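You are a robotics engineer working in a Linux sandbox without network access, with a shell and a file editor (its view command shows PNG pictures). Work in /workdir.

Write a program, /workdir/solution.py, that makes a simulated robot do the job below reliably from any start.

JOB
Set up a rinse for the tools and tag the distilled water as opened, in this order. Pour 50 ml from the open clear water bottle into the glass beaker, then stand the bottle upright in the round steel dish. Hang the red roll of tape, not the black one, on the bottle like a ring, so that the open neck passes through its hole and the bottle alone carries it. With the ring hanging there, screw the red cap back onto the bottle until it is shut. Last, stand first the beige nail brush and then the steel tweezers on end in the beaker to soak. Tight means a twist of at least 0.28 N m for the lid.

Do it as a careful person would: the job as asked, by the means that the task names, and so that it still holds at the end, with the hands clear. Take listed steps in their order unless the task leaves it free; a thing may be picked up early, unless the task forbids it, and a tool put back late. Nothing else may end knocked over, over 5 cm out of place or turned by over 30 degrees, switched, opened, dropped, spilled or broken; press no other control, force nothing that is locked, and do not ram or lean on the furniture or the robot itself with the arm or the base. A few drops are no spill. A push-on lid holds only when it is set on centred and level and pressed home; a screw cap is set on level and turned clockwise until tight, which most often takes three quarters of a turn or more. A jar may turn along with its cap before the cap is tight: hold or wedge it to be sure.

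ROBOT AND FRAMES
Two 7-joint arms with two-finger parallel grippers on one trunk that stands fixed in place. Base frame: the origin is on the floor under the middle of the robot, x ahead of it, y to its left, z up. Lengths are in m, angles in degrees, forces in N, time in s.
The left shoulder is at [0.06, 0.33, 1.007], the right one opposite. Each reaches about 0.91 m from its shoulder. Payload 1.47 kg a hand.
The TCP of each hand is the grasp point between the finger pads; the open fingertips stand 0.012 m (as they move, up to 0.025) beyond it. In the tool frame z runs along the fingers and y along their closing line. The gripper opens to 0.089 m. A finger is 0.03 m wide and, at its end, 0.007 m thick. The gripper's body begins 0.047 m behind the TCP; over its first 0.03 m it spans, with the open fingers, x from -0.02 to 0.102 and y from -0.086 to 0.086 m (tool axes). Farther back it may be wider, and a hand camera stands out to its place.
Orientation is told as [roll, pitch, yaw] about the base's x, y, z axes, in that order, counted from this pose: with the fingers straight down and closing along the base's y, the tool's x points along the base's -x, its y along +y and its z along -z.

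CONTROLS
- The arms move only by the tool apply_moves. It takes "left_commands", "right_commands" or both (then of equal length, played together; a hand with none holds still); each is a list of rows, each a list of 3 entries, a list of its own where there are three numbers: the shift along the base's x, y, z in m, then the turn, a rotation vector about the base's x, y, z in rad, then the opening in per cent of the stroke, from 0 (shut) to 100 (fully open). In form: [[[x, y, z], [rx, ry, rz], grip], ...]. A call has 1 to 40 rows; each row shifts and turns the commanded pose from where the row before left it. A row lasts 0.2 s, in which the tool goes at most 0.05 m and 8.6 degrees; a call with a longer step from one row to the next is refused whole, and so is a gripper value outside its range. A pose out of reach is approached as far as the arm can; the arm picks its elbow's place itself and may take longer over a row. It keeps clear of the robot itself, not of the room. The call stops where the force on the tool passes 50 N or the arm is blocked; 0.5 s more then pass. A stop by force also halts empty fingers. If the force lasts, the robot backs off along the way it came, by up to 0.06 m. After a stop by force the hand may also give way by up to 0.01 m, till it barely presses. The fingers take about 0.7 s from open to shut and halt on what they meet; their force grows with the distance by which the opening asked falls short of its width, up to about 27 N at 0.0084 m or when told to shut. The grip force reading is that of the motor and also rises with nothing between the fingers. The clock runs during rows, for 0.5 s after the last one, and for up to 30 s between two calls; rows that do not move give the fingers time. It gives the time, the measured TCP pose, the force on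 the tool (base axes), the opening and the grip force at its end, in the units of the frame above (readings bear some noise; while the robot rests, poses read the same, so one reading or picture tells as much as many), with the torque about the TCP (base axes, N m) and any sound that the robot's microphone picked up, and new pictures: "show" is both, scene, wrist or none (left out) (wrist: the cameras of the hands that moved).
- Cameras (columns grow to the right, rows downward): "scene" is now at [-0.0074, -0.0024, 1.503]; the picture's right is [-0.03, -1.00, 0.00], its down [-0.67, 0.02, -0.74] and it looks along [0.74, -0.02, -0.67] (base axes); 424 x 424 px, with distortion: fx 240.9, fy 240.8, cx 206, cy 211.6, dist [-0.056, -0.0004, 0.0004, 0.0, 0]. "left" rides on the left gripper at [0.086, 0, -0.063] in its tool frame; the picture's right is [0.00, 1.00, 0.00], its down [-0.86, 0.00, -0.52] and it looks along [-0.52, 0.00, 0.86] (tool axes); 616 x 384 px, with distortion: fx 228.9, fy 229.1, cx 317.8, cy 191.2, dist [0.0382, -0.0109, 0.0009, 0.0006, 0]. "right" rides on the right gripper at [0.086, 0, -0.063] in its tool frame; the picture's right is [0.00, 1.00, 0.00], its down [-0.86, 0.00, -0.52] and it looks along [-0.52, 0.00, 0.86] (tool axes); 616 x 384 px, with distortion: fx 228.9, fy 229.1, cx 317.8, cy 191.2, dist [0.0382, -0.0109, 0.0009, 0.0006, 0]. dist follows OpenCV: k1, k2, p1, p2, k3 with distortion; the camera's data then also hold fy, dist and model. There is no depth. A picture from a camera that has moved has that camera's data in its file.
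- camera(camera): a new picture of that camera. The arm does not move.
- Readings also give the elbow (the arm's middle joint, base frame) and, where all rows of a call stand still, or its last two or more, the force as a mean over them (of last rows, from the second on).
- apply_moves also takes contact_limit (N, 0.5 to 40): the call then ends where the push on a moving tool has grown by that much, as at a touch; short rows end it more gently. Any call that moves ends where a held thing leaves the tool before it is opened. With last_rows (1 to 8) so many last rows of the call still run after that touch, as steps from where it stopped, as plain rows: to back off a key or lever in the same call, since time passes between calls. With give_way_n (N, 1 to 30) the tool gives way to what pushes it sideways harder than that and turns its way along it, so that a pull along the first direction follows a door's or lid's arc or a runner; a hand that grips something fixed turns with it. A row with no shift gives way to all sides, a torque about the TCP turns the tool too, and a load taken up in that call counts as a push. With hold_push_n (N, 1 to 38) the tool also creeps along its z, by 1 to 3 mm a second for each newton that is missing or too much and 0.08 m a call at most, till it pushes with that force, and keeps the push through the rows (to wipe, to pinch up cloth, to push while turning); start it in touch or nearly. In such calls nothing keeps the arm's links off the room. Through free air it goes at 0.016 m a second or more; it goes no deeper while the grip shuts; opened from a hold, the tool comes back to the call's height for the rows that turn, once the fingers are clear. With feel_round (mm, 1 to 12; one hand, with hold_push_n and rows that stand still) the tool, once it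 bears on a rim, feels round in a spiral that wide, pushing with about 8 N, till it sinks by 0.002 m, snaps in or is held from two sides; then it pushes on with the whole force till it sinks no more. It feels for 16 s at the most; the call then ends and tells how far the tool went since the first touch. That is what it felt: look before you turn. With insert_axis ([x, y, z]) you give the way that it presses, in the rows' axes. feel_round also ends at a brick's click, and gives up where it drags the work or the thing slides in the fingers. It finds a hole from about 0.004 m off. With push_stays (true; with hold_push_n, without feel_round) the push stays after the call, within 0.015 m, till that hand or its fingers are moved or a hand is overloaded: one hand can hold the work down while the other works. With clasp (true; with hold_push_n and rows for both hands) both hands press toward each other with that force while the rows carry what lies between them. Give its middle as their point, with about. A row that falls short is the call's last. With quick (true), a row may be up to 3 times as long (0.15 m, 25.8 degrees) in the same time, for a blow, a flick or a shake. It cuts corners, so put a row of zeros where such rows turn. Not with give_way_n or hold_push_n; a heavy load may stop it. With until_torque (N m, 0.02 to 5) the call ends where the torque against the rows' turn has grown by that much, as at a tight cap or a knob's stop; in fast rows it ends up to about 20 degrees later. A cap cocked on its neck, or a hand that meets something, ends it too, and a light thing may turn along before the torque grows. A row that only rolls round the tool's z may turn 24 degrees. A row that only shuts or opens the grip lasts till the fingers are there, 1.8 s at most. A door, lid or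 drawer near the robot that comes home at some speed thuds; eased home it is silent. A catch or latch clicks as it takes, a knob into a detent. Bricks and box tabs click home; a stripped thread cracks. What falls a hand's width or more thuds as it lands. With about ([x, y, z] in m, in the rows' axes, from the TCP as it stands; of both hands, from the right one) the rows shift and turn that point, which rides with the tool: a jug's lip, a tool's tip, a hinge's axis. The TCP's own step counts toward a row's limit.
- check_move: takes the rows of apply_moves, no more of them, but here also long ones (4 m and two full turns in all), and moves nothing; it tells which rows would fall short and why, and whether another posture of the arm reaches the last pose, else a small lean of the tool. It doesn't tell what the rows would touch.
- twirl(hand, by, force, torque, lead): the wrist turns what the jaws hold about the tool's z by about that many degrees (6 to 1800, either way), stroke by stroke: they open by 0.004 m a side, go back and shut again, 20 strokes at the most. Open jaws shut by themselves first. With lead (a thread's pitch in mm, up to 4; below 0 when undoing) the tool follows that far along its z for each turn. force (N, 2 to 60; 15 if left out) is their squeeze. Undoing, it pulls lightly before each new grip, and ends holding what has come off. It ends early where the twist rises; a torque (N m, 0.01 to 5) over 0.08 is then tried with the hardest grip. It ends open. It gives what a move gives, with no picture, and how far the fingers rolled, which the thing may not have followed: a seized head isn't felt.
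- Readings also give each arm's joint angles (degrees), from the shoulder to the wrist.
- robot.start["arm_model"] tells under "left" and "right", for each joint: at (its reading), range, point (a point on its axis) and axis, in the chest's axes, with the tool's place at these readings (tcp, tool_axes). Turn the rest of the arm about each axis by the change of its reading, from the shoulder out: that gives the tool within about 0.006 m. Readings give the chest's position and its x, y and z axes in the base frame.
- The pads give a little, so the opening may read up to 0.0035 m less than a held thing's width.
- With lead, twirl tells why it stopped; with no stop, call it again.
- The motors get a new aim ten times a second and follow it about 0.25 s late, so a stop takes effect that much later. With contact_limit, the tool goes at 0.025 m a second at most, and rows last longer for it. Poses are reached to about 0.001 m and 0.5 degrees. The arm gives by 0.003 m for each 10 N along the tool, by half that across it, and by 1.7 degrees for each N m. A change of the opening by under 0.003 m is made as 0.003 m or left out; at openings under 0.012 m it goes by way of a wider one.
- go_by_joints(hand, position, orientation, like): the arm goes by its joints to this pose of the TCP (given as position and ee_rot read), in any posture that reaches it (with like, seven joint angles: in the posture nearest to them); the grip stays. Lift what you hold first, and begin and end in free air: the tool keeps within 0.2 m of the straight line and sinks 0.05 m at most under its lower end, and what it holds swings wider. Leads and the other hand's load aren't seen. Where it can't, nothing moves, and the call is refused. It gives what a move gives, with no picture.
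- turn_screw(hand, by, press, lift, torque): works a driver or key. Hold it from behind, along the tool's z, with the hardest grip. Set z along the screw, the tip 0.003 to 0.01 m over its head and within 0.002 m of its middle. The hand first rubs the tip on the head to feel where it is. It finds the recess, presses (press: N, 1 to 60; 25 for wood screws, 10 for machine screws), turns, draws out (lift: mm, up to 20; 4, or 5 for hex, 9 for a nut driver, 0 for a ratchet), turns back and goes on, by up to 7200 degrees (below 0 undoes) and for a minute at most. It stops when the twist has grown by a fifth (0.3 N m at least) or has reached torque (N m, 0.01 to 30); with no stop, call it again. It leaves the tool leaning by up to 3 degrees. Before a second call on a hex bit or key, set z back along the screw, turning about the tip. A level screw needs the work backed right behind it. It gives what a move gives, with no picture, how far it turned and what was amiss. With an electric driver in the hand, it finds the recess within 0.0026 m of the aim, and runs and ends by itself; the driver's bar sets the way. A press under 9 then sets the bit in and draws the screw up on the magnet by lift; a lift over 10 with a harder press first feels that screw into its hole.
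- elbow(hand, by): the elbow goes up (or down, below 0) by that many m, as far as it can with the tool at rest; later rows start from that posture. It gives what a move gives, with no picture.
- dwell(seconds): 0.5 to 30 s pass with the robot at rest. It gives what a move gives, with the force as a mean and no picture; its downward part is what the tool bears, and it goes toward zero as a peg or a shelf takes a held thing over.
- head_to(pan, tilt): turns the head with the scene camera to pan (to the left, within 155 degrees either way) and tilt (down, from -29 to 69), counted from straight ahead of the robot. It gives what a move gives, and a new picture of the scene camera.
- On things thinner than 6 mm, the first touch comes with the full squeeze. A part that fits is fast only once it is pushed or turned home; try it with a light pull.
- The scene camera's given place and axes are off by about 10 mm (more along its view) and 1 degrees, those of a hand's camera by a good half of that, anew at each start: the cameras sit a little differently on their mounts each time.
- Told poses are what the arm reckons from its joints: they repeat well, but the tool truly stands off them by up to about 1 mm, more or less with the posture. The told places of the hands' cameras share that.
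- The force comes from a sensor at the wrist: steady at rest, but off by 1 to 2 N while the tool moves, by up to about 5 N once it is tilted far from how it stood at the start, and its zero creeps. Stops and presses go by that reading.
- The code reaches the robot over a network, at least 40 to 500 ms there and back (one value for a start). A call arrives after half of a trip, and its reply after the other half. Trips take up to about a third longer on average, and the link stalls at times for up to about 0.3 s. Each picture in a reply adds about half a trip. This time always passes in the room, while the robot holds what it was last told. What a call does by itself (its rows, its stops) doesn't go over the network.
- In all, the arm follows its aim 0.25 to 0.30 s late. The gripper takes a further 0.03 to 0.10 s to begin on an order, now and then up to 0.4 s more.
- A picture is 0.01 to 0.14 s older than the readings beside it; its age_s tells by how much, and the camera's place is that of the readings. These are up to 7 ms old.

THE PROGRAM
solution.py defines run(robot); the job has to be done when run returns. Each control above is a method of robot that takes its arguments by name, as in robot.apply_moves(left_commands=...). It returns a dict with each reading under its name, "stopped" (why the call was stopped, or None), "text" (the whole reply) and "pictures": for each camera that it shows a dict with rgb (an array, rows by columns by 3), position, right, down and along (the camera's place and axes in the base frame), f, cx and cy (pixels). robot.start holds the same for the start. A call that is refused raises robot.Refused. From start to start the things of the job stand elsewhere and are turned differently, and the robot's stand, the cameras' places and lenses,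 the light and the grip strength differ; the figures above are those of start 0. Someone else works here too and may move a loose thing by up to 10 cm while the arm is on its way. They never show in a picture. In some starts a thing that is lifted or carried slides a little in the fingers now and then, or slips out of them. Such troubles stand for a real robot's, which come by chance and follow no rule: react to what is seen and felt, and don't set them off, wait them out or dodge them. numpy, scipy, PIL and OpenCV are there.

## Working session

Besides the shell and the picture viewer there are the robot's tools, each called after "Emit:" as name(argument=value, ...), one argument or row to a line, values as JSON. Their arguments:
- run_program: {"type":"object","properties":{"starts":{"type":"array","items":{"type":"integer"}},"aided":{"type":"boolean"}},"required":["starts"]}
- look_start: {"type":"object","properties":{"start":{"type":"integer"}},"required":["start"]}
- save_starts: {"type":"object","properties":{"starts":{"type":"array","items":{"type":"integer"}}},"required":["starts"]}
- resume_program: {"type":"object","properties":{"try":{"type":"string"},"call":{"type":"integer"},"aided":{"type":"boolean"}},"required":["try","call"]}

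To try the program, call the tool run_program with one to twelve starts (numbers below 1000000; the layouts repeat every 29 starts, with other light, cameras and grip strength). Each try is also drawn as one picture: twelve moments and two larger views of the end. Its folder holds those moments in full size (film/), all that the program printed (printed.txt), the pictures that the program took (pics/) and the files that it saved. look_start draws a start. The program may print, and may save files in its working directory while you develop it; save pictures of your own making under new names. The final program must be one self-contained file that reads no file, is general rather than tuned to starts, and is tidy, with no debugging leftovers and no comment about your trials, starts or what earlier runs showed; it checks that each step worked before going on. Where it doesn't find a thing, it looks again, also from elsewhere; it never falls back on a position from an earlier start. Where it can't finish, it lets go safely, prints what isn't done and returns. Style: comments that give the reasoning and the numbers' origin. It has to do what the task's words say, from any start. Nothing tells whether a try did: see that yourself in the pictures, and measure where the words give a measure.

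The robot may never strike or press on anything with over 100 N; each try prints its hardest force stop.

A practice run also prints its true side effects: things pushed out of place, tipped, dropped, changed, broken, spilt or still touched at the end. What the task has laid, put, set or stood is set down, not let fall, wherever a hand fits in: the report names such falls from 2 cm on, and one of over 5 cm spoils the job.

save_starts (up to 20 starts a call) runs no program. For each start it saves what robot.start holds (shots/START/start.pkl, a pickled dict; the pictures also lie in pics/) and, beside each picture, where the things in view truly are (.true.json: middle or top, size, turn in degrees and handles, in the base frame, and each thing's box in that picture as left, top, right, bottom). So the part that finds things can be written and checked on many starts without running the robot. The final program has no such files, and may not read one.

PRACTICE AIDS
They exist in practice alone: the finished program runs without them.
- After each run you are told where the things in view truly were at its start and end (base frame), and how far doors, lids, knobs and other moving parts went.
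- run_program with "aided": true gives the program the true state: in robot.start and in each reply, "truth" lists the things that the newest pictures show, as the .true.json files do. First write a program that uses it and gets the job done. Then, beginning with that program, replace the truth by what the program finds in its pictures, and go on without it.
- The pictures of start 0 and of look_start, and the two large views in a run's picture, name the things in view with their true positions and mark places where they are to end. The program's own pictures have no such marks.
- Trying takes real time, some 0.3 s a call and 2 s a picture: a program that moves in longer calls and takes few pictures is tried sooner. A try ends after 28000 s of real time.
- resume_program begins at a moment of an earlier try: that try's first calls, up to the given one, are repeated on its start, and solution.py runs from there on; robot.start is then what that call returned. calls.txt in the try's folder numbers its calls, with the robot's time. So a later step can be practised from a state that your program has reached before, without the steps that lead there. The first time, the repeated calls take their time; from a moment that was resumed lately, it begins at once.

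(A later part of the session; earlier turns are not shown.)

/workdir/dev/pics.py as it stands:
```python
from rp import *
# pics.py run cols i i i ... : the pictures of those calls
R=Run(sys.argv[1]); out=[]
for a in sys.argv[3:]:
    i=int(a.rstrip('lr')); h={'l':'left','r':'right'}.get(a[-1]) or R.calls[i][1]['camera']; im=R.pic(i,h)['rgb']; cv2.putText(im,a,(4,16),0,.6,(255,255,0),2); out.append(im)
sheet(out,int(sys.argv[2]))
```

View /workdir/v/a.png

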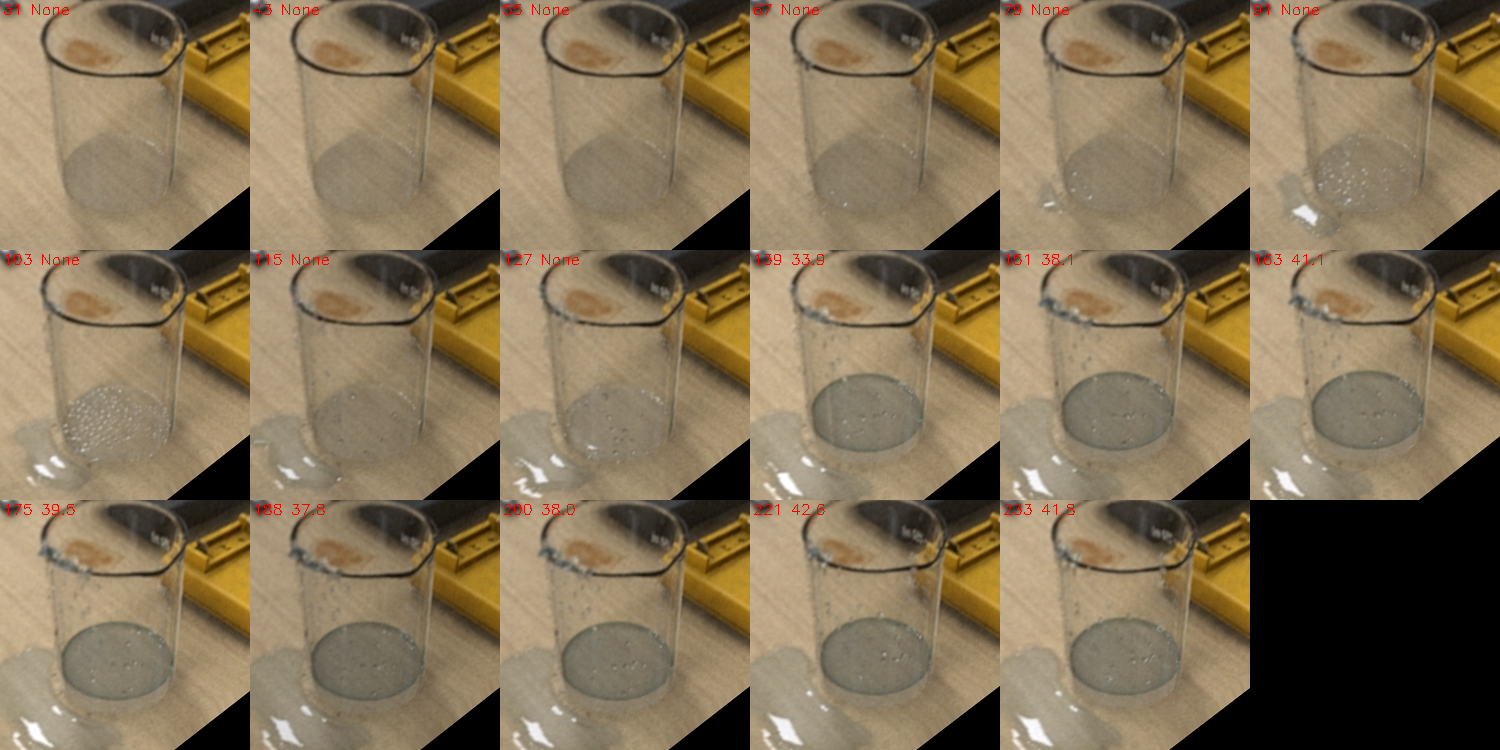

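```bash
cd /workdir/dev; export OMP_NUM_THREADS=1 OPENBLAS_NUM_THREADS=1; grep -E '^([0-9]|1[0-9]|2[01]) |fit bottle' ../runs/029_start325/log.txt | sed -n 1,34p | cut -c1-170; python3 pics.py 029_start325 3 13 15 17 21 29 37 133 157 239
```

```text
1 3.2 persist/survey l (539.5,420.2,1069.8) x^89.9 w88.8 F[0.0,0.0,-0.1] q[57,5,-70,98,5,80,-144]
2 5.6 persist/survey l (560.3,339.9,1099.3) x^65.0 w88.8 F[-0.1,1.4,0.1] q[23,27,-54,70,43,115,-168]
3 8.4 persist/survey l (579.8,199.7,1080.4) x^90.3 w88.8 F[-0.3,-0.9,-0.4] q[59,34,-58,67,8,100,-160]
4 10.8 persist/survey l (519.7,140.1,1100.1) x^89.8 w88.8 F[0.1,-0.1,0.0] q[75,8,-57,90,6,86,-163]
      fit bottle 0.83 at (558.8,-10.3,871.5) lean 0.0 d(0.8,-0.3,0.0)
5 0.0 persist/pour/take_bottle/reach_for/close_in/park/go/can_reach 
6 20.7 persist/pour/take_bottle/reach_for/close_in/park/go/move l (460.7,479.8,1119.5) x^90.2 w88.8 F[-0.2,0.0,0.0] q[55,-23,-60,101,-20,91,-123]
7 0.0 persist/pour/take_bottle/reach_for/close_in/go/can_reach 
8 25.8 persist/pour/take_bottle/reach_for/close_in/go/move r (504.8,-104.8,1020.4) x^0.0 w88.8 F[-1.5,0.7,-0.9] q[46,-10,-38,148,118,63,-150]
9 0.0 persist/pour/take_bottle/reach_for/close_in/look right
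      fit bottle 0.84 at (561.1,-7.2,871.5) lean 0.0 d(2.3,3.0,0.0)
      fit bottle 0.84 at (561.1,-7.2,871.5) lean 0.0 d(0.0,0.0,0.0)
10 28.6 persist/pour/take_bottle/reach_for/close_in/move r (515.9,-85.1,930.3) x^0.0 w88.8 F[-1.1,0.6,-1.1] q[45,13,-37,146,128,81,-157]
11 0.0 persist/pour/take_bottle/reach_for/close_in/look right
      fit bottle 0.65 at (561.6,-7.5,871.5) lean 0.0 d(0.4,-0.3,0.0)
      fit bottle 0.64 at (561.6,-7.5,871.5) lean 0.0 d(0.0,-0.0,0.0)
12 30.1 persist/pour/take_bottle/reach_for/close_in/move r (530.7,-59.0,890.1) x^0.0 w88.8 F[-1.4,0.7,-1.2] q[46,24,-34,142,136,87,-158]
13 0.0 persist/pour/take_bottle/reach_for/close_in/look right
      fit bottle 0.56 at (561.8,-7.9,871.5) lean 0.0 d(0.3,-0.4,0.0)
      fit bottle 0.55 at (561.8,-8.0,871.5) lean 0.0 d(0.0,-0.0,0.0)
14 33.6 persist/pour/take_bottle/reach_for/close_in/touch r (562.0,-7.4,889.9) x^0.0 w88.8 F[-1.9,0.3,-1.5] q[48,29,-30,133,142,81,-156]
15 34.7 persist/pour/take_bottle/weight 0.14 1.46
16 35.8 persist/pour/take_bottle/weight 0.03 1.44
17 36.9 persist/pour/take_bottle/weight 0.13 1.46
18 38.0 persist/pour/take_bottle/weight 0.08 1.45
19 40.0 persist/pour/take_bottle/lift/seize/move r (561.8,-7.6,890.1) x^0.0 w69.6 F[-1.9,0.2,-1.4] q[48,29,-30,133,142,81,-156]
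20 42.4 persist/pour/take_bottle/lift/back_out/move r (562.6,-7.9,1009.7) x^0.2 w69.2 F[-1.0,0.5,-3.5] q[51,9,-32,133,134,64,-149]
21 0.0 persist/pour/take_bottle/lift/look right
      fit bottle 0.16 at (562.6,-8.2,991.1) lean 0.2 d(0.0,-0.0,-0.0)
      fit bottle 0.35 at (566.7,-3.9,988.5) lean 0.2 d(4.2,4.3,-2.6)
      fit bottle 0.36 at (565.9,-6.8,988.4) lean 5.0 d(-2.0,-7.8,-2.3)
      fit bottle 0.07 at (597.5,-218.6,940.6) lean 70.1 d(0.0,-0.0,0.0)
      fit bottle 0.13 at (599.0,-220.4,935.7) lean 70.1 d(1.4,-1.8,-4.9)
      fit bottle 0.13 at (597.7,-214.8,936.9) lean 70.3 d(-9.9,-10.1,-3.3)Traceback (most recent call last):
  File "/workdir/dev/pics.py", line 5, in <module>
    i=int(a.rstrip('lr')); h={'l':'left','r':'right'}.get(a[-1]) or R.calls[i][1]['camera']; im=R.pic(i,h)['rgb']; cv2.putText(im,a,(4,16),0,.6,(255,255,0),2); out.append(im)
                                                                    ~~~~~~~~~~~~~^^^^^^^^^^
KeyError: 'camera'
```

View /workdir/v/a.png

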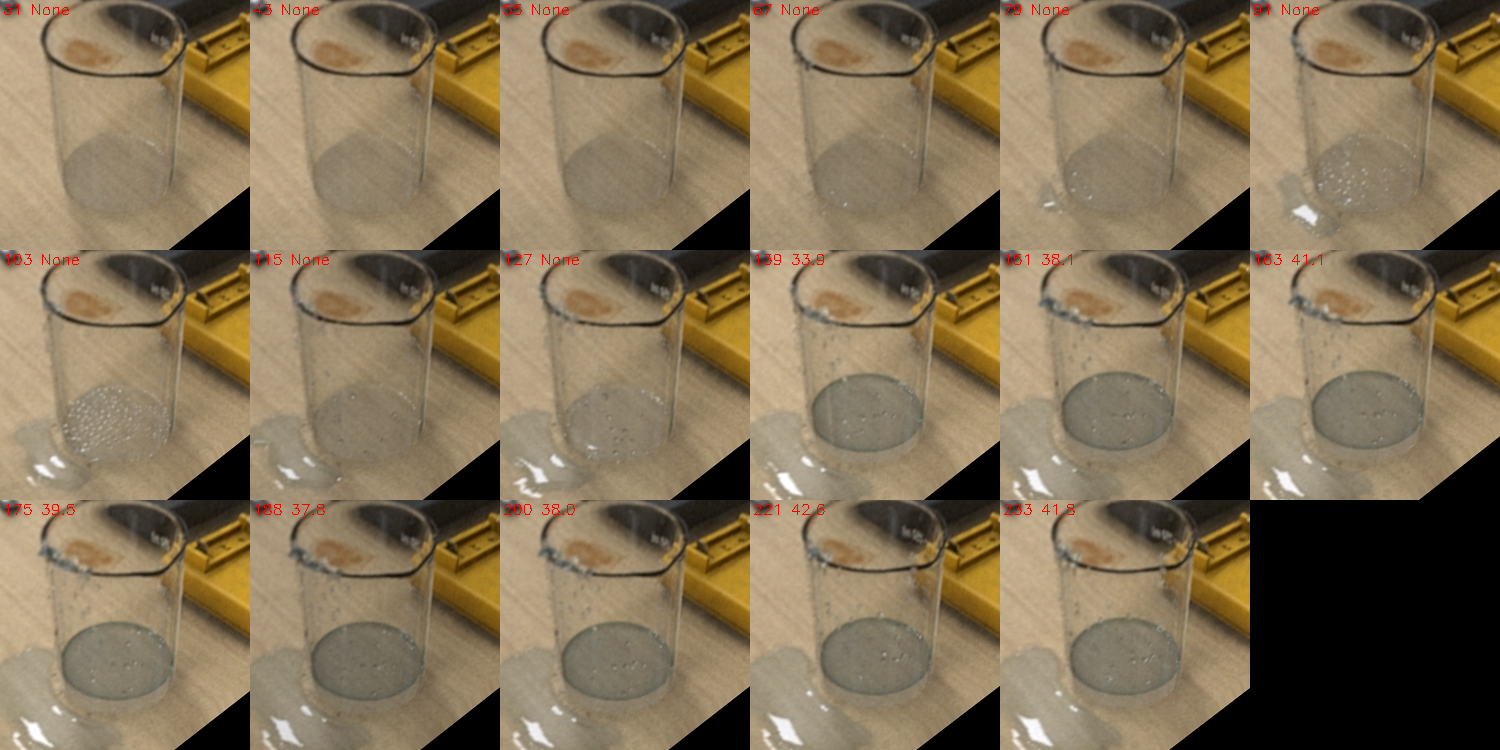

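```bash
cd /workdir/dev; export OMP_NUM_THREADS=1 OPENBLAS_NUM_THREADS=1; python3 pics.py 029_start325 3 13 21 29 31 37 133 157 206 239
```

```text
(no output)
```

View /workdir/v/a.png

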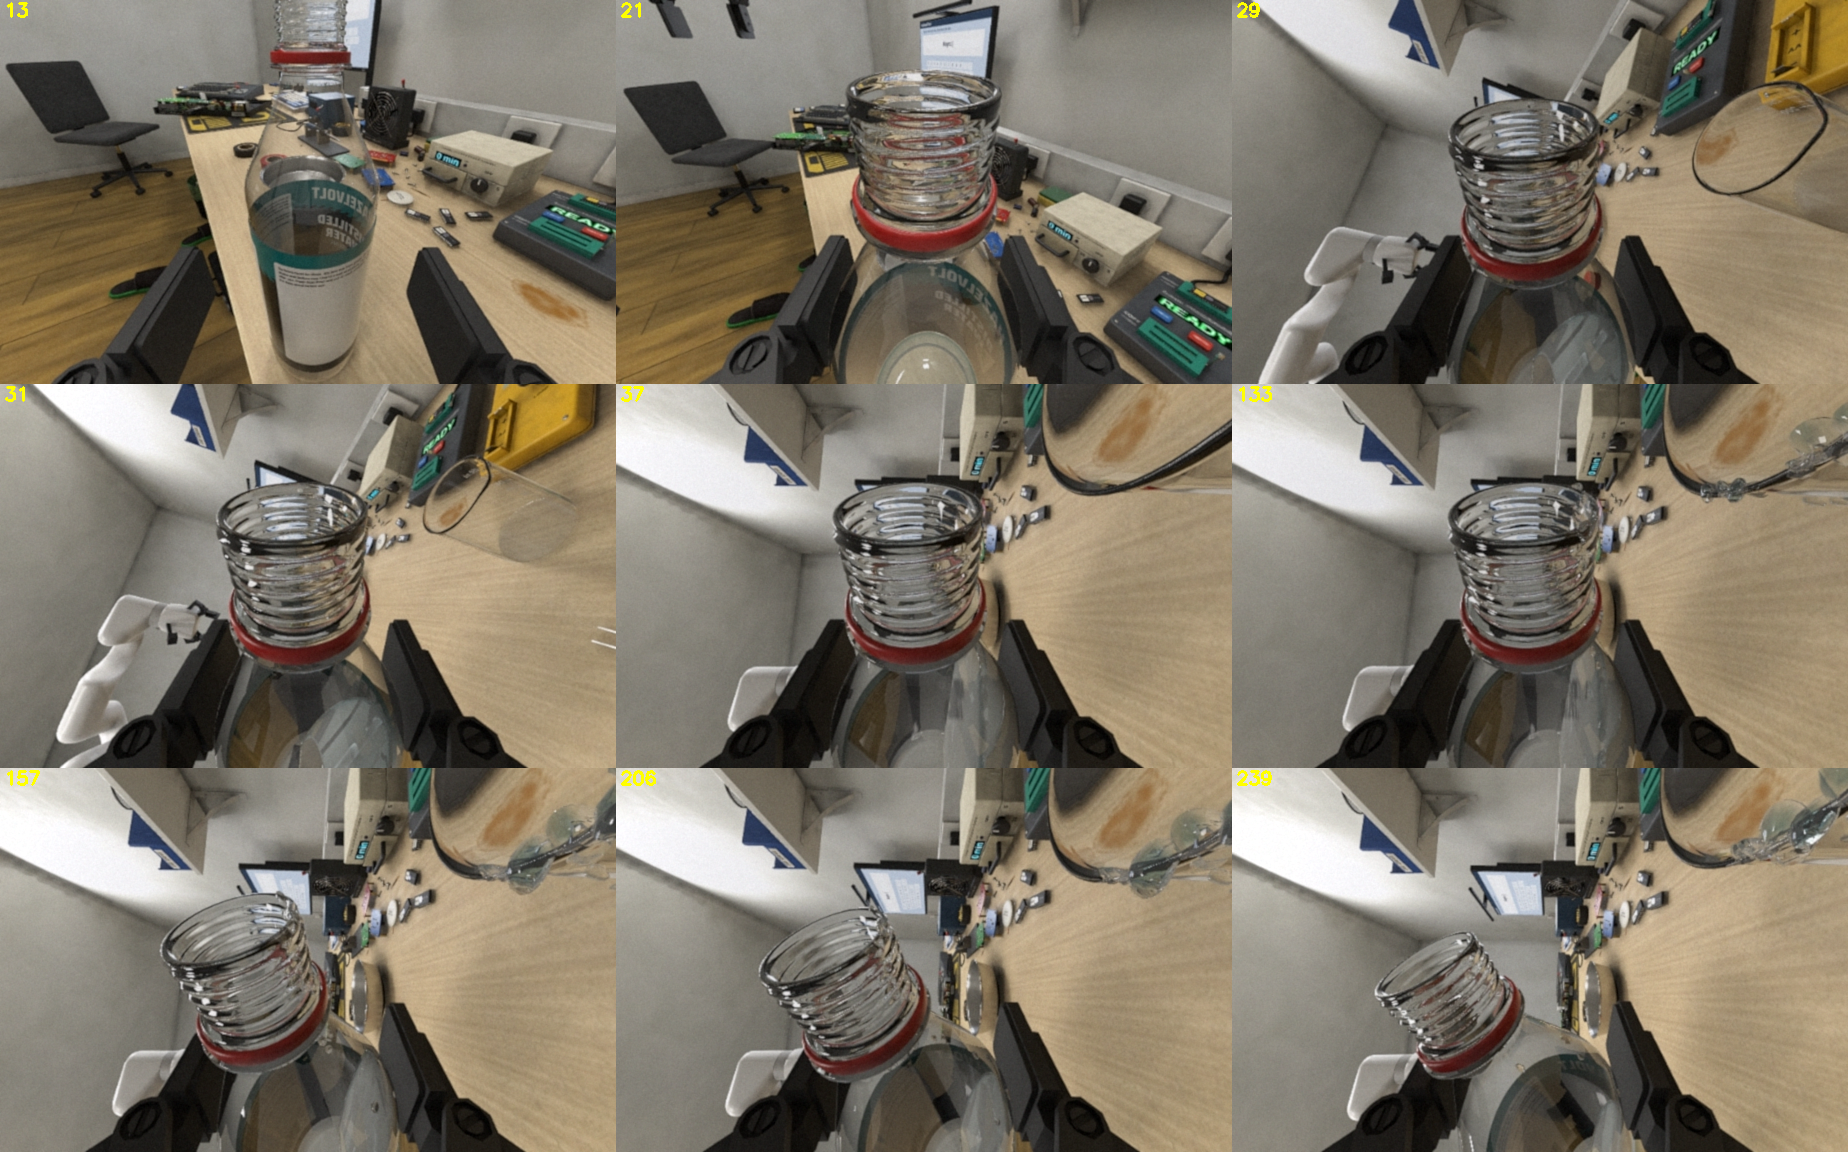

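```bash
cd /workdir; cat src/c_find.py
```

```text
# ------------------------------------------------------------------------------ finding things
# A thing is found in two steps. Its cues are correlated with a map of the bench, made from all
# views at the cue's height; then its outlines are fitted to the edges in each picture.

def ramp(value, low, high):
    return np.clip((value - low) / (high - low), 0, 1)


# Against the bench's colour, red things have a redness near 0.5, the label's stripe -0.5 and the
# brush 0.13. Steel has a yellowness near -0.1, the brush 0.12 and the floor over 0.2.
def red(view):
    return ramp(view.redness, 0.2, 0.35)


def dark_red(view):
    """The cap's inside has 0.4 to 0.6 of the red that the wood has; its top has 0.9 or more."""
    level = cv2.blur(view.colour[..., 0], (3, 3))
    dark = ramp(-level / (cv2.dilate(level, np.ones((25, 25))) + 0.05), -0.75, -0.6)
    return cv2.erode(dark * ramp(view.redness, 0.08, 0.2), np.ones((4, 4)))      # less its shaded side


def thin_red(view):
    return cv2.dilate(ramp(view.redness, 0.1, 0.22), np.ones((3, 3)))


def thin_teal(view):
    return cv2.dilate(ramp(-view.redness, 0.11, 0.2), np.ones((3, 3)))


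def steel(view):
    return ramp(-view.yellowness, 0.03, 0.07) * ramp(-abs(view.redness), -0.16, -0.11)


def black(view):
    """Black tape has the tint of steel, and half the brightness of wood."""
    return steel(view) * ramp(-view.grey, -0.8, -0.65)


def beige(view):
    return (ramp(view.redness, 0.04, 0.08) * ramp(-view.redness, -0.28, -0.21)
            * ramp(view.redness - view.yellowness, -0.1, -0.05))


def bristly(view):
    return ramp(cv2.blur(view.thin_dark, (5, 5)), 0.025, 0.06)


def smooth_beige(view):
    return beige(view) * (1 - bristly(view))


def streak(view):
    return ramp(view.thin_dark, 0.05, 0.25)


def bare(view):
    tint = np.maximum(abs(view.redness), abs(view.yellowness))
    return ramp(-tint, -0.06, -0.035) * ramp(view.grey, 0.35, 0.5) * (1 - streak(view))


def ring(inner, outer):
    return lambda u, v: (np.hypot(u, v) >= inner) & (np.hypot(u, v) <= outer)


def slab(length, width, aside=0.0):
    return lambda u, v: (abs(u) <= length / 2) & (abs(v - aside) <= width / 2)


def border(length, width, thickness):
    return lambda u, v: (slab(length + 2 * thickness, width + 2 * thickness)(u, v)
                         & ~slab(length, width)(u, v))


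def cylinder(radius, low, top):
    return np.vstack([circle(radius, low), circle(radius, top)])


def rounded(length, width, radius, z):
    arc = circle(radius, z, 20) @ turn(UP, 9)
    return arc + np.sign(arc) * [length / 2 - radius, width / 2 - radius, 0]


@dataclass(eq=False)
class Outline:
    """The silhouette of a convex body, as an edge or as a line in one of a View's images."""
    body: np.ndarray
    image: str
    contrast: float          # the least that counts; below 0 where the image rises outward
    search: callable = edge_offsets
    tolerance: float = 0.0012
    hidden_by: np.ndarray = None    # another convex body; the part that it overlaps is left out
    steepest: float = 90.0          # degrees over the thing's own level from which it still shows


@dataclass(eq=False)
class Kind:
    name: str
    least: tuple             # the cue score and the outline support that it must reach
    cues: list               # (feature, height, a region that has it, a region that has not)
    outlines: list
    columns: list            # what it fills when it stands: (place along its x, radius, height)
    spheres: list = ()       # what it fills when it is carried
    shading: tuple = ()      # for want of outlines: an image, and how dark and wide it shows along its x
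    long: bool = False       # whether it has a heading, along its x
    lopsided: bool = False   # whether its cues differ between its left and its right
    steep: int = 1           # 1 if it shows best from above, -1 if aslant
    leftmost: float = 1.0    # the y beyond which the hand that needs it could not take it

    @property
    def radius(self):
        return max(abs(x) + radius for x, radius, _ in self.columns)

    @property
    def body(self):
        return self.outlines[0].body


def red_body(radius, low, top, **more):
    return Outline(cylinder(radius, low, top), 'red_level', 0.05, **more)


# The red outlines show up to 1 mm inside the true size, as the sides shade off toward them.
BOTTLE = Kind(
    'bottle', (0.17, 0.5),
    [(thin_red, COLLAR_TOP - 0.001, ring(0.014, 0.018), ring(0.026, 0.032)),
     (thin_teal, LABEL_TOP - 0.002, ring(0.035, 0.040), ring(0.054, 0.060))],
    [red_body(COLLAR_R, COLLAR_LOW, COLLAR_TOP, hidden_by=cylinder(0.0155, COLLAR_TOP + 0.002, BOTTLE_H)),
     # The label's top edge has its teal inside on the far half, and outside on the near half.
     # From above, the bottle's shoulder refracts it out of sight.
     *(Outline(circle(LABEL_R, LABEL_TOP, 60), 'red_level', side * 0.02, steepest=62,
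               hidden_by=cylinder(LABEL_R, LABEL_TOP + side * 0.005, LABEL_TOP + side * 0.03))
       for side in (-1, 1))],
    [(0, BOTTLE_R, 0.18), (0, TAPE_R, 0.225), (0, CAP_R, BOTTLE_H + 0.006)],
    [[0, 0, h, BOTTLE_R] for h in (0.04, 0.07, 0.1, 0.13, SHOULDER_H)]
    + [[0, 0, 0.195, 0.023], [0, 0, 0.226, 0.018]] + [[*p, 0.01] for p in circle(0.029, 0.01, 8)], steep=-1)
BEAKER = Kind(
    'beaker', (0.25, 0.65),
    [(streak, BEAKER_H, ring(0.033, 0.036), ring(0.026, 0.030)),
     (streak, BEAKER_H, ring(0.033, 0.036), ring(0.040, 0.044))],
    [Outline(np.vstack([circle(0.0348, BEAKER_H), circle(0.0344, 0.093), [0.0384, 0, 0.094]]),
             'grey', 0.15, line_offsets, tolerance=0.0025)],                     # rim and spout
    [(0, BEAKER_R + 0.003, BEAKER_H)])
DISH = Kind(
    'dish', (0.3, 0.55),
    [(steel, DISH_H - 0.01, ring(0, 0.064), ring(0.082, 0.095))],
    [Outline(circle(DISH_R, DISH_H, 60), 'warm_level', -0.03)],
    [(0, DISH_R, DISH_H)])
TAPE = Kind(
    'red tape', (0.2, 0.55),
    [(red, TAPE_H, ring(0.023, 0.029), ring(0, 0.015)),
     (red, TAPE_H, ring(0.023, 0.029), ring(0.046, 0.052))],
    [red_body(0.0306, 0.0005, TAPE_H), Outline(circle(TAPE_CORE_R, TAPE_H), 'red_level', -0.05)],
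    [(0, TAPE_R, TAPE_H)],
    [[*p, 0.011] for p in circle(0.022, TAPE_H / 2, 8)])
BLACK_TAPE = replace(                                        # it is only ever in the way
    TAPE, name='black tape', least=(0.4, 0.55),
    cues=[(black, *cue[1:]) for cue in TAPE.cues],
    outlines=[Outline(TAPE.body, 'grey', -0.1), Outline(circle(TAPE_CORE_R, TAPE_H), 'grey', 0.1)])
CAP = Kind(
    'cap', (0.35, 0.55),
    [(red, CAP_H, ring(0, 0.015), ring(0.023, 0.029))],
    [Outline(np.vstack([circle(0.017), circle(0.0161, 0.0208), circle(0.0151, CAP_H)]), 'red_level', 0.05)],
    [(0, CAP_R, CAP_H)],
    [[0, 0, CAP_H / 2, 0.019]])
NAIL_BRUSH = Kind(
    'nail brush', (0.22, 0.65),
    [(beige, 0.03, slab(0.088, 0.030), border(0.105, 0.048, 0.008)),
     (smooth_beige, 0.03, slab(0.07, 0.016), border(0.105, 0.048, 0.008))],
    [Outline(np.vstack([rounded(0.0942, 0.0354, 0.0126, z) for z in (0.017, 0.031)]
                       + [rounded(0.09, 0.0312, 0.0105, BRUSH[2])]), 'red_level', 0.02)],
    [(x, 0.02, BRUSH[2]) for x in (-0.03, -0.01, 0.01, 0.03)],
    [[x, 0, BRUSH[2] / 2, 0.021] for x in (-0.03, -0.01, 0.01, 0.03)], long=True)
STEEL_TWEEZERS = Kind(                                       # their x points to the tips
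    'tweezers', (0.4, 0.68),
    [(streak, 0.004, slab(0.1, 0.007), border(0.14, 0.02, 0.006)),
     (bare, 0.004, slab(0.1, 0.008, 0.015), slab(0.1, 0.005)),
     (bare, 0.004, slab(0.1, 0.008, -0.015), slab(0.1, 0.005))],
    [],
    [(x, 0.008, TWEEZERS[2]) for x in np.linspace(-0.055, 0.055, 8)],
    [[x, 0, TWEEZERS[2] / 2, 0.007] for x in np.linspace(-0.054, 0.054, 7)],
    ('shade', [0.26, 0.43, 0.44, 0.33, 0.11], [3.8, 4.4, 5.1, 5.8, 6.4]), long=True, leftmost=0.25)
KINDS = (BOTTLE, BEAKER, DISH, TAPE, CAP, NAIL_BRUSH, STEEL_TWEEZERS, BLACK_TAPE)


def turned_over(kind, axes, height, cues, **more):
    """How a thing looks when it lies turned about its middle, with that at this height."""
    frame = pose(height * UP, axes) @ pose(-kind.columns[0][2] / 2 * UP)
    return replace(kind, cues=cues, outlines=[replace(kind.outlines[0], body=apply(frame, kind.body))], **more)


# After a fall the brush may lie on its back, or on its side: leaning on its bristles, or square.
# Either way it fills the same room and can be taken as it is. The round things have to be set up.
BRUSH_ON_BACK = turned_over(NAIL_BRUSH, turn(X, 180), BRUSH[2] / 2,
                            [(beige, 0.014, slab(0.088, 0.030), border(0.105, 0.048, 0.008)),
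                             (bristly, 0.025, slab(0.07, 0.016), border(0.125, 0.07, 0.008))])
BRUSH_ON_SIDE = [turned_over(NAIL_BRUSH, turn(X, roll), BRUSH[2] / 2,
                             [(beige, 0.03, slab(0.086, 0.014, -0.006), border(0.105, 0.056, 0.008)),
                              (bristly, 0.022, slab(0.074, 0.012, 0.012), slab(0.08, 0.01, -0.007))],
                             lopsided=True) for roll in (77, 90)]
TAPE_ON_EDGE = turned_over(TAPE, turn(Y, 90), TAPE_R,
                           [(red, TAPE_R, slab(0.016, 0.056), border(0.04, 0.08, 0.008))], long=True)
CAP_ON_SIDE = turned_over(CAP, turn(Y, 90), 0.0165,
                          [(red, CAP_R, slab(0.02, 0.03), border(0.034, 0.046, 0.006))], long=True)
CAP_ON_HEAD = turned_over(CAP, turn(Y, 180), CAP_H / 2,
                          [(dark_red, CAP_H, ring(0, 0.013), ring(0.023, 0.029))], least=(0.22, 0.55))
FLAT_TWEEZERS = replace(STEEL_TWEEZERS, least=(0.3, 0.68),
                        cues=[(steel, 0.004, slab(0.09, 0.006), border(0.14, 0.016, 0.006))],
                        shading=('warmth', [0.3, 0.3, 0.3, 0.26, 0.12], [3.1, 3.7, 3.7, 2.6, 2.1]))
GUISES = {NAIL_BRUSH: (NAIL_BRUSH, BRUSH_ON_BACK, *BRUSH_ON_SIDE), TAPE: (TAPE, TAPE_ON_EDGE),
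          CAP: (CAP, CAP_ON_SIDE, CAP_ON_HEAD), STEEL_TWEEZERS: (STEEL_TWEEZERS, FLAT_TWEEZERS)}

CELL = 0.002
MOVED = 0.015                                                # three times what a slanting view may be off
REACH = np.array([[0.36, -0.76], [0.88, 0.76]])              # the area in which the hands can work


def bench_map(views, feature, height, area):
    """A feature on a level plane, averaged over the views, and where it was seen at all."""
    columns, rows = np.ceil((area[1] - area[0]) / CELL).astype(int)
    cells = np.array([[CELL, 0, area[0, 0]], [0, CELL, area[0, 1]], [0, 0, height], [0, 0, 1]])
    grid = np.stack([*np.meshgrid(np.arange(columns), np.arange(rows)),
                     np.ones((rows, columns))], -1).astype(np.float32)
    total, weights = np.zeros((2, rows, columns), np.float32)
    for view in views:
        warp = view.lens @ inverse(view.camera)[:3] @ cells
        value, clear = (cv2.warpPerspective(image, warp, (columns, rows),
                                            flags=cv2.INTER_LINEAR | cv2.WARP_INVERSE_MAP)
                        for image in (feature(view), view.clear))
        depth = grid @ warp[2].astype(np.float32)
        weight = clear * (depth > 0.02) / np.maximum(depth, 0.1) ** 2     # near views are sharper
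        total += value * weight
        weights += weight
    return total / (weights + 1e-6), (weights > 0.5).astype(np.float32)


def candidates(kind, views, area, floor=BENCH, count=3):
    """The poses within the area at which the kind's cues fit best, with their scores."""
    area = np.minimum(area, [1, kind.leftmost]) + [[-0.1], [0.1]]
    maps = {cue[:2]: None for cue in kind.cues}
    for feature, height in maps:
        value, seen = bench_map(views, feature, floor + height, area)
        maps[feature, height] = value / np.maximum(cv2.blur(seen, (15, 15)), 0.6)
    x, y = np.meshgrid(*[np.arange(-48, 49) * CELL] * 2)
    headings, scores = np.arange(0, 360 if kind.lopsided else 180, 6) if kind.long else [0], []
    for angle in headings:
        c, s, _ = heading(angle)
        score = 1.0
        for feature, height, *regions in kind.cues:
            has, lacks = (region(c * x + s * y, c * y - s * x) for region in regions)
            kernel = (has / has.sum() - lacks / lacks.sum()).astype(np.float32)
            rim = min(np.argmax(kernel.any(0)), np.argmax(kernel.any(1)),
                      np.argmax(kernel.any(0)[::-1]), np.argmax(kernel.any(1)[::-1]))
            contrast = cv2.filter2D(maps[feature, height], -1, kernel[rim:97 - rim, rim:97 - rim])
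            score = score * np.maximum(contrast[50:-50, 50:-50], 0)
        scores.append(score)
    best, which = np.max(scores, 0) ** (1 / len(kind.cues)), np.argmax(scores, 0)
    found = []
    for _ in range(count):
        row, column = np.unravel_index(np.argmax(best), best.shape)
        place = area[0] + 0.1 + CELL * np.array([column, row])
        found.append((best[row, column], pose([*place, floor], turn(UP, headings[which[row, column]]))))
        cv2.circle(best, (int(column), int(row)), 20, -1, -1)
    return found


def silhouette(view, body):
    """Points along the outline that a convex body shows, their pixels and outward normals."""
    # The outline is taken in a camera turned toward the body, as part of it may be out of view.
    eye = view.camera[:3, 3]
    local = (body - eye) @ axes_from(body.mean(0) - eye, view.camera[:3, 0])
    flat = view.lens[0, 0] * local[:, :2] / np.maximum(local[:, 2:], 0.005)
    a = cv2.convexHull(flat.astype(np.float32), returnPoints=False)[:, 0]
    b = np.roll(a, -1)
    lengths = np.linalg.norm(flat[b] - flat[a], axis=1)
    ends = np.cumsum(lengths)
    marks = np.linspace(0, ends[-1], int(np.clip(ends[-1] / 3, 24, 100)), endpoint=False)
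    side = np.searchsorted(ends, marks, 'right')
    edges = body[b[side]] - body[a[side]]
    points = body[b[side]] - ((ends[side] - marks) / lengths[side])[:, None] * edges
    pixels = view.project(points)
    return points, pixels, unit(view.project(points + 0.01 * edges) - pixels)[:, ::-1] * [1, -1]


def sight(view, outline, place, slack):
    """Look for an outline in a picture, up to `slack` from where it should be.

    Returns its visible points, the pixels found for them, their normals times the trust in each,
    and three amounts of outline: that found in its place, that visible, and the least worth trusting.
    """
    points, pixels, normals = silhouette(view, apply(place, outline.body))
    depth = apply(inverse(view.camera), points)[:, 2]
    visible = (depth > 0.02) & (np.min([sample(view.clear, pixels + d * normals)[:, 0]
                                        for d in (-2, 2)], 0) > 0.99)
    if outline.hidden_by is not None:
        hull = cv2.convexHull(view.project(apply(place, outline.hidden_by)).astype(np.float32))
        visible &= [cv2.pointPolygonTest(hull, tuple(p), False) < 0 for p in pixels]
    toward_camera = unit(apply(inverse(place), view.camera[:3, 3]) - outline.body.mean(0))
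    if not visible.any() or toward_camera[2] > heading(outline.steepest)[1]:
        return None
    whole, points, pixels, normals = len(points), points[visible], pixels[visible], normals[visible]
    scale = view.lens[0, 0] / depth[visible]                             # px to the metre
    reach = round(np.clip(max(slack, outline.tolerance, 0.002) * scale.mean(), 2.5, 25) * 2) / 2
    image = np.sign(outline.contrast, dtype=np.float32) * getattr(view, outline.image)
    offsets, strength = outline.search(image, pixels, normals, reach, scale)
    found = strength > abs(outline.contrast)
    trust = found / np.sqrt(1 + (offsets / (0.35 * reach)) ** 2)
    hits = found & (abs(offsets) < np.maximum(1.5, outline.tolerance * scale))
    return (points, pixels + offsets[:, None] * normals, normals * trust[:, None],
            scale.mean() * np.array([hits.sum(), len(hits), min(0.3 * whole, 13)]))


def fit(kind, views, guess, spread, about=None, slack=0.006):
    """Fit a thing's outlines to the pictures, starting up to `slack` off.

    `spread` is how far the pose may differ from the guess (shifts, then turns in rad) in the
    frame `about`. Returns the pose and the share of the visible outline that was found on it.
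    """
    about = guess if about is None else about
    x = np.zeros(6)

    def changed(x):
        return about @ nudge(x) @ inverse(about) @ guess

    for share in (1, 0.6, 0.3, 0.15, 0):
        now = changed(x)
        sightings = [(view, *seen) for view in views for outline in kind.outlines
                     for seen in [sight(view, outline, now, slack * share)] if seen]
        if not sightings:
            return guess, 0.0
        x = gauss_newton(lambda x: np.concatenate(
            [((view.project(apply(changed(x) @ inverse(now), points)) - target) * normals).sum(1)
             for view, points, target, normals, _ in sightings]), x, np.maximum(spread, 1e-6))
    hits, shown, least = np.array([seen[-1] for seen in sightings]).T
    return changed(x), hits.sum() / max(shown.sum(), least.max())


def match_tweezers(kind, views, guess):
    """Place the tweezers by their shade, as their thin shiny arms have no outline to rely on.

    They show as a dark spindle that begins abruptly at the closed end and fades toward the tips.
    Returns the pose and a support: the tweezers correlate with that spindle by 0.95 or more,
    other thin dark things by 0.92 at the most.
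    """
    u, v = np.meshgrid(np.arange(-100, 101), np.arange(-40, 41))         # mm along and across
    points = apply(guess, np.stack([u, v, np.full(u.shape, 4)], -1) / 1000)
    total, weights = np.zeros((2, *u.shape), np.float32)
    image, darkness, width = kind.shading
    for view in views:
        pixels = view.project(points)
        shade = cv2.GaussianBlur(sample(getattr(view, image), pixels), (0, 0), 1)
        around = cv2.morphologyEx(shade, cv2.MORPH_CLOSE, np.ones((25, 1)))
        on_wood = ramp(around / max(np.median(around[30:-30]), 0.05), 0.6, 0.8)   # not beyond its edge
        weight = (cv2.erode(sample(view.clear, pixels), np.ones((5, 5)))
                  / np.linalg.norm(view.camera[:3, 3] - guess[:3, 3]) ** 4)
        total += weight * on_wood * np.clip((around - shade) / (abs(around) + 0.05), 0, 0.7)
        weights += weight
    u, v, found = u[20:-20, 25:-25], v[20:-20, 25:-25], []
    stations = [-56, -28, 0, 28, 56]
    for angle in [*range(-10, 11), *range(170, 191)]:
        c, s, _ = heading(angle)
        along, across = c * u + s * v, c * v - s * u
        spindle = (np.interp(along, [-65, *stations, 64], [0, *darkness, 0])
                   * np.exp(-0.5 * (across / np.interp(along, stations, width)) ** 2)).astype(np.float32)
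        likeness = cv2.matchTemplate(total / (weights + 1e-6), spindle, cv2.TM_CCOEFF_NORMED)
        _, best, _, (column, row) = cv2.minMaxLoc(likeness)
        found.append((best, angle, (column - 25) / 1000, (row - 20) / 1000))
    best, angle, x, y = max(found)
    return guess @ pose([x, y, 0], turn(UP, angle)), ramp(best, 0.8, 1)


def refine(kind, views, guess):
    """Fit a thing that rests on a level surface, at the height of the guess."""
    if kind.shading:
        return match_tweezers(kind, views, guess)
    place, support = fit(kind, views, guess, np.array([0.01, 0.01, 0, 0, 0, 0.1 * kind.long]))
    if kind is BEAKER and support > 0.2:         # its spout may point any way, and matters no further
        place, support = max((fit(kind, views, pose(guess[:3, 3], turn(UP, angle)),
                                  np.array([0.01, 0.01, 0, 0, 0, 0.1])) for angle in range(0, 360, 30)),
                             key=lambda fitted: fitted[1])
        place = pose(place[:3, 3])
    return place, support


def finds(kind, views, area, floor=BENCH):
    """The places at which both a kind's cues and its outlines are there, each with its merit."""
    for score, guess in candidates(kind, views, area, floor):
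        if score > kind.least[0]:
            place, support = refine(kind, views, guess)
            if support > kind.least[1]:
                yield score * support, place


def find(kind, views, area, floor=BENCH, doubt=1):
    """Where the thing stands, or None. With `doubt`, its merit has to be so many times the least."""
    merit, place = max(finds(kind, views, area, floor), key=lambda found: found[0], default=(0, None))
    return place if merit > doubt * np.prod(kind.least) else None


def track(kind, views, before, doubt=1):
    """Where a thing is that was last seen at `before`, or None."""
    place, support = refine(kind, views, before)
    if apart(place, before) > MOVED:             # an outline alone may have slid along the line of sight
        support = 0
    if support >= kind.least[1]:
        return place
    # Someone may move a thing by up to 10 cm. If it is nowhere else, a poor view of it will do.
    elsewhere = find(kind, views, before[:2, 3] + [[-0.13], [0.13]], before[2, 3], doubt)
    return place if elsewhere is None and support >= 0.7 * kind.least[1] else elsewhere


def bench_area(views):
    """The corners of the bench's front part, where there is bare wood and so room for things."""
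    wood = bench_map(views, bare, BENCH, REACH)[0] > 0.5
    front = np.argmax(wood.mean(0) > 0.3)
    rows = np.nonzero(wood[:, front + 10:front + 100].mean(1) > 0.3)[0]
    low = REACH[0] + CELL * np.array([front, rows[0]])
    return np.array([low, [min(low[0] + 0.36, REACH[1, 0]), REACH[0, 1] + CELL * rows[-1]]])
```

```bash
cd /workdir; cat src/a_base.py | sed -n 1,140p; cat dev/core.py
```

```text
"""Pour 50 ml, stand the bottle in the dish, ring it with tape, cap it, and soak two tools.

The right hand pours, holds the bottle and moves the tools; the left hand brings the tape and
the cap. Everything is found with the two hand cameras, which are first calibrated against the
bench and the fingers. Lengths are in m, forces in N, and a pose is a 4 x 4 matrix.
"""
import copy
import warnings
from contextlib import suppress
from dataclasses import dataclass, replace
from functools import cached_property
from itertools import product

import cv2
import numpy as np
from scipy.sparse import coo_matrix
from scipy.sparse.csgraph import connected_components
from scipy.spatial.transform import Rotation

# Sizes of the bench and of the things on it, as measured. Heights count from a thing's foot.
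BENCH = 0.75
BOTTLE_R, BOTTLE_H, SHOULDER_H, NECK_H = 0.038, 0.243, 0.16, 0.218
MOUTH_R = 0.014
COLLAR_R, COLLAR_LOW, COLLAR_TOP = 0.0162, 0.218, 0.222    # the red band under the thread
LABEL_R, LABEL_TOP = 0.0377, 0.14                           # its top stripe is teal
BEAKER_R, BEAKER_H, BEAKER_WALL, BEAKER_FLOOR = 0.0355, 0.095, 0.002, 0.004
DISH_R, DISH_H, DISH_FLOOR, DISH_FLOOR_R = 0.0755, 0.042, 0.014, 0.058
TAPE_R, TAPE_CORE_R, TAPE_HOLE_R, TAPE_H = 0.031, 0.0203, 0.0175, 0.019
CAP_R, CAP_H = 0.0175, 0.022
BRUSH = np.array([0.095, 0.036, 0.034])
TWEEZERS = np.array([0.120, 0.011, 0.009])

X, Y, UP = np.eye(3)
HANDS = ('left', 'right')
STROKE = 0.089
FINGERS_DOWN = np.diag([-1.0, 1.0, -1.0])                   # where roll, pitch and yaw are zero


class Trouble(Exception):
    """A step did not work; the message says how."""


class NoWay(Trouble):
    """No move was found that keeps clear of everything, so nothing has been touched."""


class Refusal(Trouble):
    """The robot refused a call, so nothing has moved."""


# ------------------------------------------------------------------------------------ geometry

def unit(v):
    v = np.asarray(v, float)
    return v / np.linalg.norm(v, axis=-1, keepdims=True)


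def heading(degrees):
    return np.array([np.cos(np.radians(degrees)), np.sin(np.radians(degrees)), 0.0])


def bearing(v):
    return np.degrees(np.arctan2(v[1], v[0]))


def pose(position=(0, 0, 0), axes=np.eye(3)):
    result = np.eye(4)
    result[:3, :3], result[:3, 3] = axes, position
    return result


def turn(axis, degrees):
    return Rotation.from_rotvec(np.radians(degrees) * np.asarray(axis, float)).as_matrix()


def nudge(six):
    """The pose made of a shift and a rotation vector."""
    return pose(six[:3], Rotation.from_rotvec(six[3:6]).as_matrix())


def axes_from(z, x):
    """Axes with this z, and with their x as near to the given one as can be."""
    z = unit(z)
    x = unit(x - z * (x @ z))
    return np.column_stack([x, np.cross(z, x), z])


def from_angles(angles):
    return Rotation.from_euler('xyz', angles, degrees=True).as_matrix() @ FINGERS_DOWN


def to_angles(axes):
    with warnings.catch_warnings():
        warnings.simplefilter('ignore')      # a level tool is in gimbal lock, which does no harm
        return Rotation.from_matrix(axes @ FINGERS_DOWN).as_euler('xyz', degrees=True)


def shifted(frame, shift):
    return pose(frame[:3, 3] + shift, frame[:3, :3])


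def backed(tool, distance, up=0.0):
    return shifted(tool, up * UP - distance * tool[:3, 2])


def at_height(frame, z):
    return shifted(frame, (z - frame[2, 3]) * UP)


def apply(frame, points):
    return points @ frame[:3, :3].T + frame[:3, 3]


def inverse(frame):
    return np.linalg.inv(frame)


def difference(a, b):
    """The shift and the rotation vector, in base axes, that lead from pose a to pose b."""
    return b[:3, 3] - a[:3, 3], Rotation.from_matrix(b[:3, :3] @ a[:3, :3].T).as_rotvec()


def apart(a, b):
    """The level distance between two poses."""
    return np.linalg.norm(a[:2, 3] - b[:2, 3])


def lean(frame):
    """The angle in degrees between a frame's z and the vertical."""
    return np.degrees(np.arccos(np.clip(frame[2, 2], -1, 1)))


def circle(radius, z=0.0, count=36):
    a = np.linspace(0, 2 * np.pi, count, endpoint=False)
    return np.c_[radius * np.cos(a), radius * np.sin(a), np.full(count, z)]


def tip_reach(width):
    """How far the fingertips stand beyond the TCP; they swing on an arc (felt on the bench)."""
    return np.interp(width, [0.008, 0.0326, 0.062, STROKE], [0.025, 0.0244, 0.0205, 0.012])
import glob,os,sys,pickle,time,json
_src=''.join(open(f).read() for f in sorted(glob.glob('/workdir/src/*.py')))
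open(f'/tmp/cb{os.getpid()}','w').write(_src); os.replace(f'/tmp/cb{os.getpid()}','/tmp/core_built.py')
sys.path.insert(0,'/tmp')
from core_built import *
import core_built as C
np.set_printoptions(precision=2,suppress=True,linewidth=180)
def tr(rep):
    t=rep['truth']
    return t['things'] if isinstance(t,dict) else t
def mkviews(L,eyes=None):
    eyes=eyes or {h:Eye() for h in HANDS}
    return [View(r['pictures'][h],eyes[h],pose(r[h+'_position'],from_angles(r[h+'_ee_rot'])),r[h+'_gripper_width']) for r in L for h in HANDS],eyes
def survey_views(f):
    L=pickle.load(open(f,'rb')); V,eyes=mkviews(L); cal=pickle.load(open('/workdir/dev/cal2.pkl','rb'))
    key=[k for k in cal if k.split('/')[-2]==f.split('/')[-2]][0]
    for h in HANDS: eyes[h].mount,eyes[h].wood=cal[key][h]
    return L,V
NAMES={BOTTLE:'distilled water bottle',BEAKER:'beaker',DISH:'parts dish',TAPE:'insulating tape',CAP:'lid',NAIL_BRUSH:'nail brush',STEEL_TWEEZERS:'tweezers'}
def overlay(v,kind,p,size=260,pad=1.5,label=''):
    B=np.vstack([apply(p,o.body) for o in kind.outlines])
    uv=np.clip(v.project(B[apply(inverse(v.camera),B)[:,2]>0.015]),0,v.size)
    if not len(uv) or np.ptp(uv,axis=0).max()<3: return np.zeros((size,size,3),np.uint8)
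    c=(uv.min(0)+uv.max(0))/2; r=np.ptp(uv,axis=0).max()/2*pad; s=size/(2*r)
    M=np.array([[s,0,size/2-s*c[0]],[0,s,size/2-s*c[1]]]); im=cv2.warpAffine(v.rgb,M,(size,size),flags=cv2.INTER_CUBIC)
    for o in kind.outlines:
        for q in np.clip(silhouette(v,apply(p,o.body))[1],-999,1999): cv2.circle(im,tuple(((q@M[:,:2].T+M[:,2])*16).astype(int)),12,(0,255,0),-1,cv2.LINE_AA,4)
    cv2.putText(im,label,(2,12),0,0.4,(255,255,0)); return im
def sheet(ims,cols,path='/workdir/v/a.png'):
    ims=list(ims)
    while len(ims)%cols: ims.append(np.zeros_like(ims[0]))
    cv2.imwrite(path,np.vstack([np.hstack(ims[i:i+cols]) for i in range(0,len(ims),cols)])[...,::-1])
def true_pose(T,k,near=None):
    tt=[t for t in T if t['name']==NAMES[k] and (k is not TAPE or t['size'][0]>0.058)]
    if not tt: return None
    t=tt[0]; return pose([*t.get('centre',t.get('top'))[:2],BENCH],turn(UP,t['yaw']))
```

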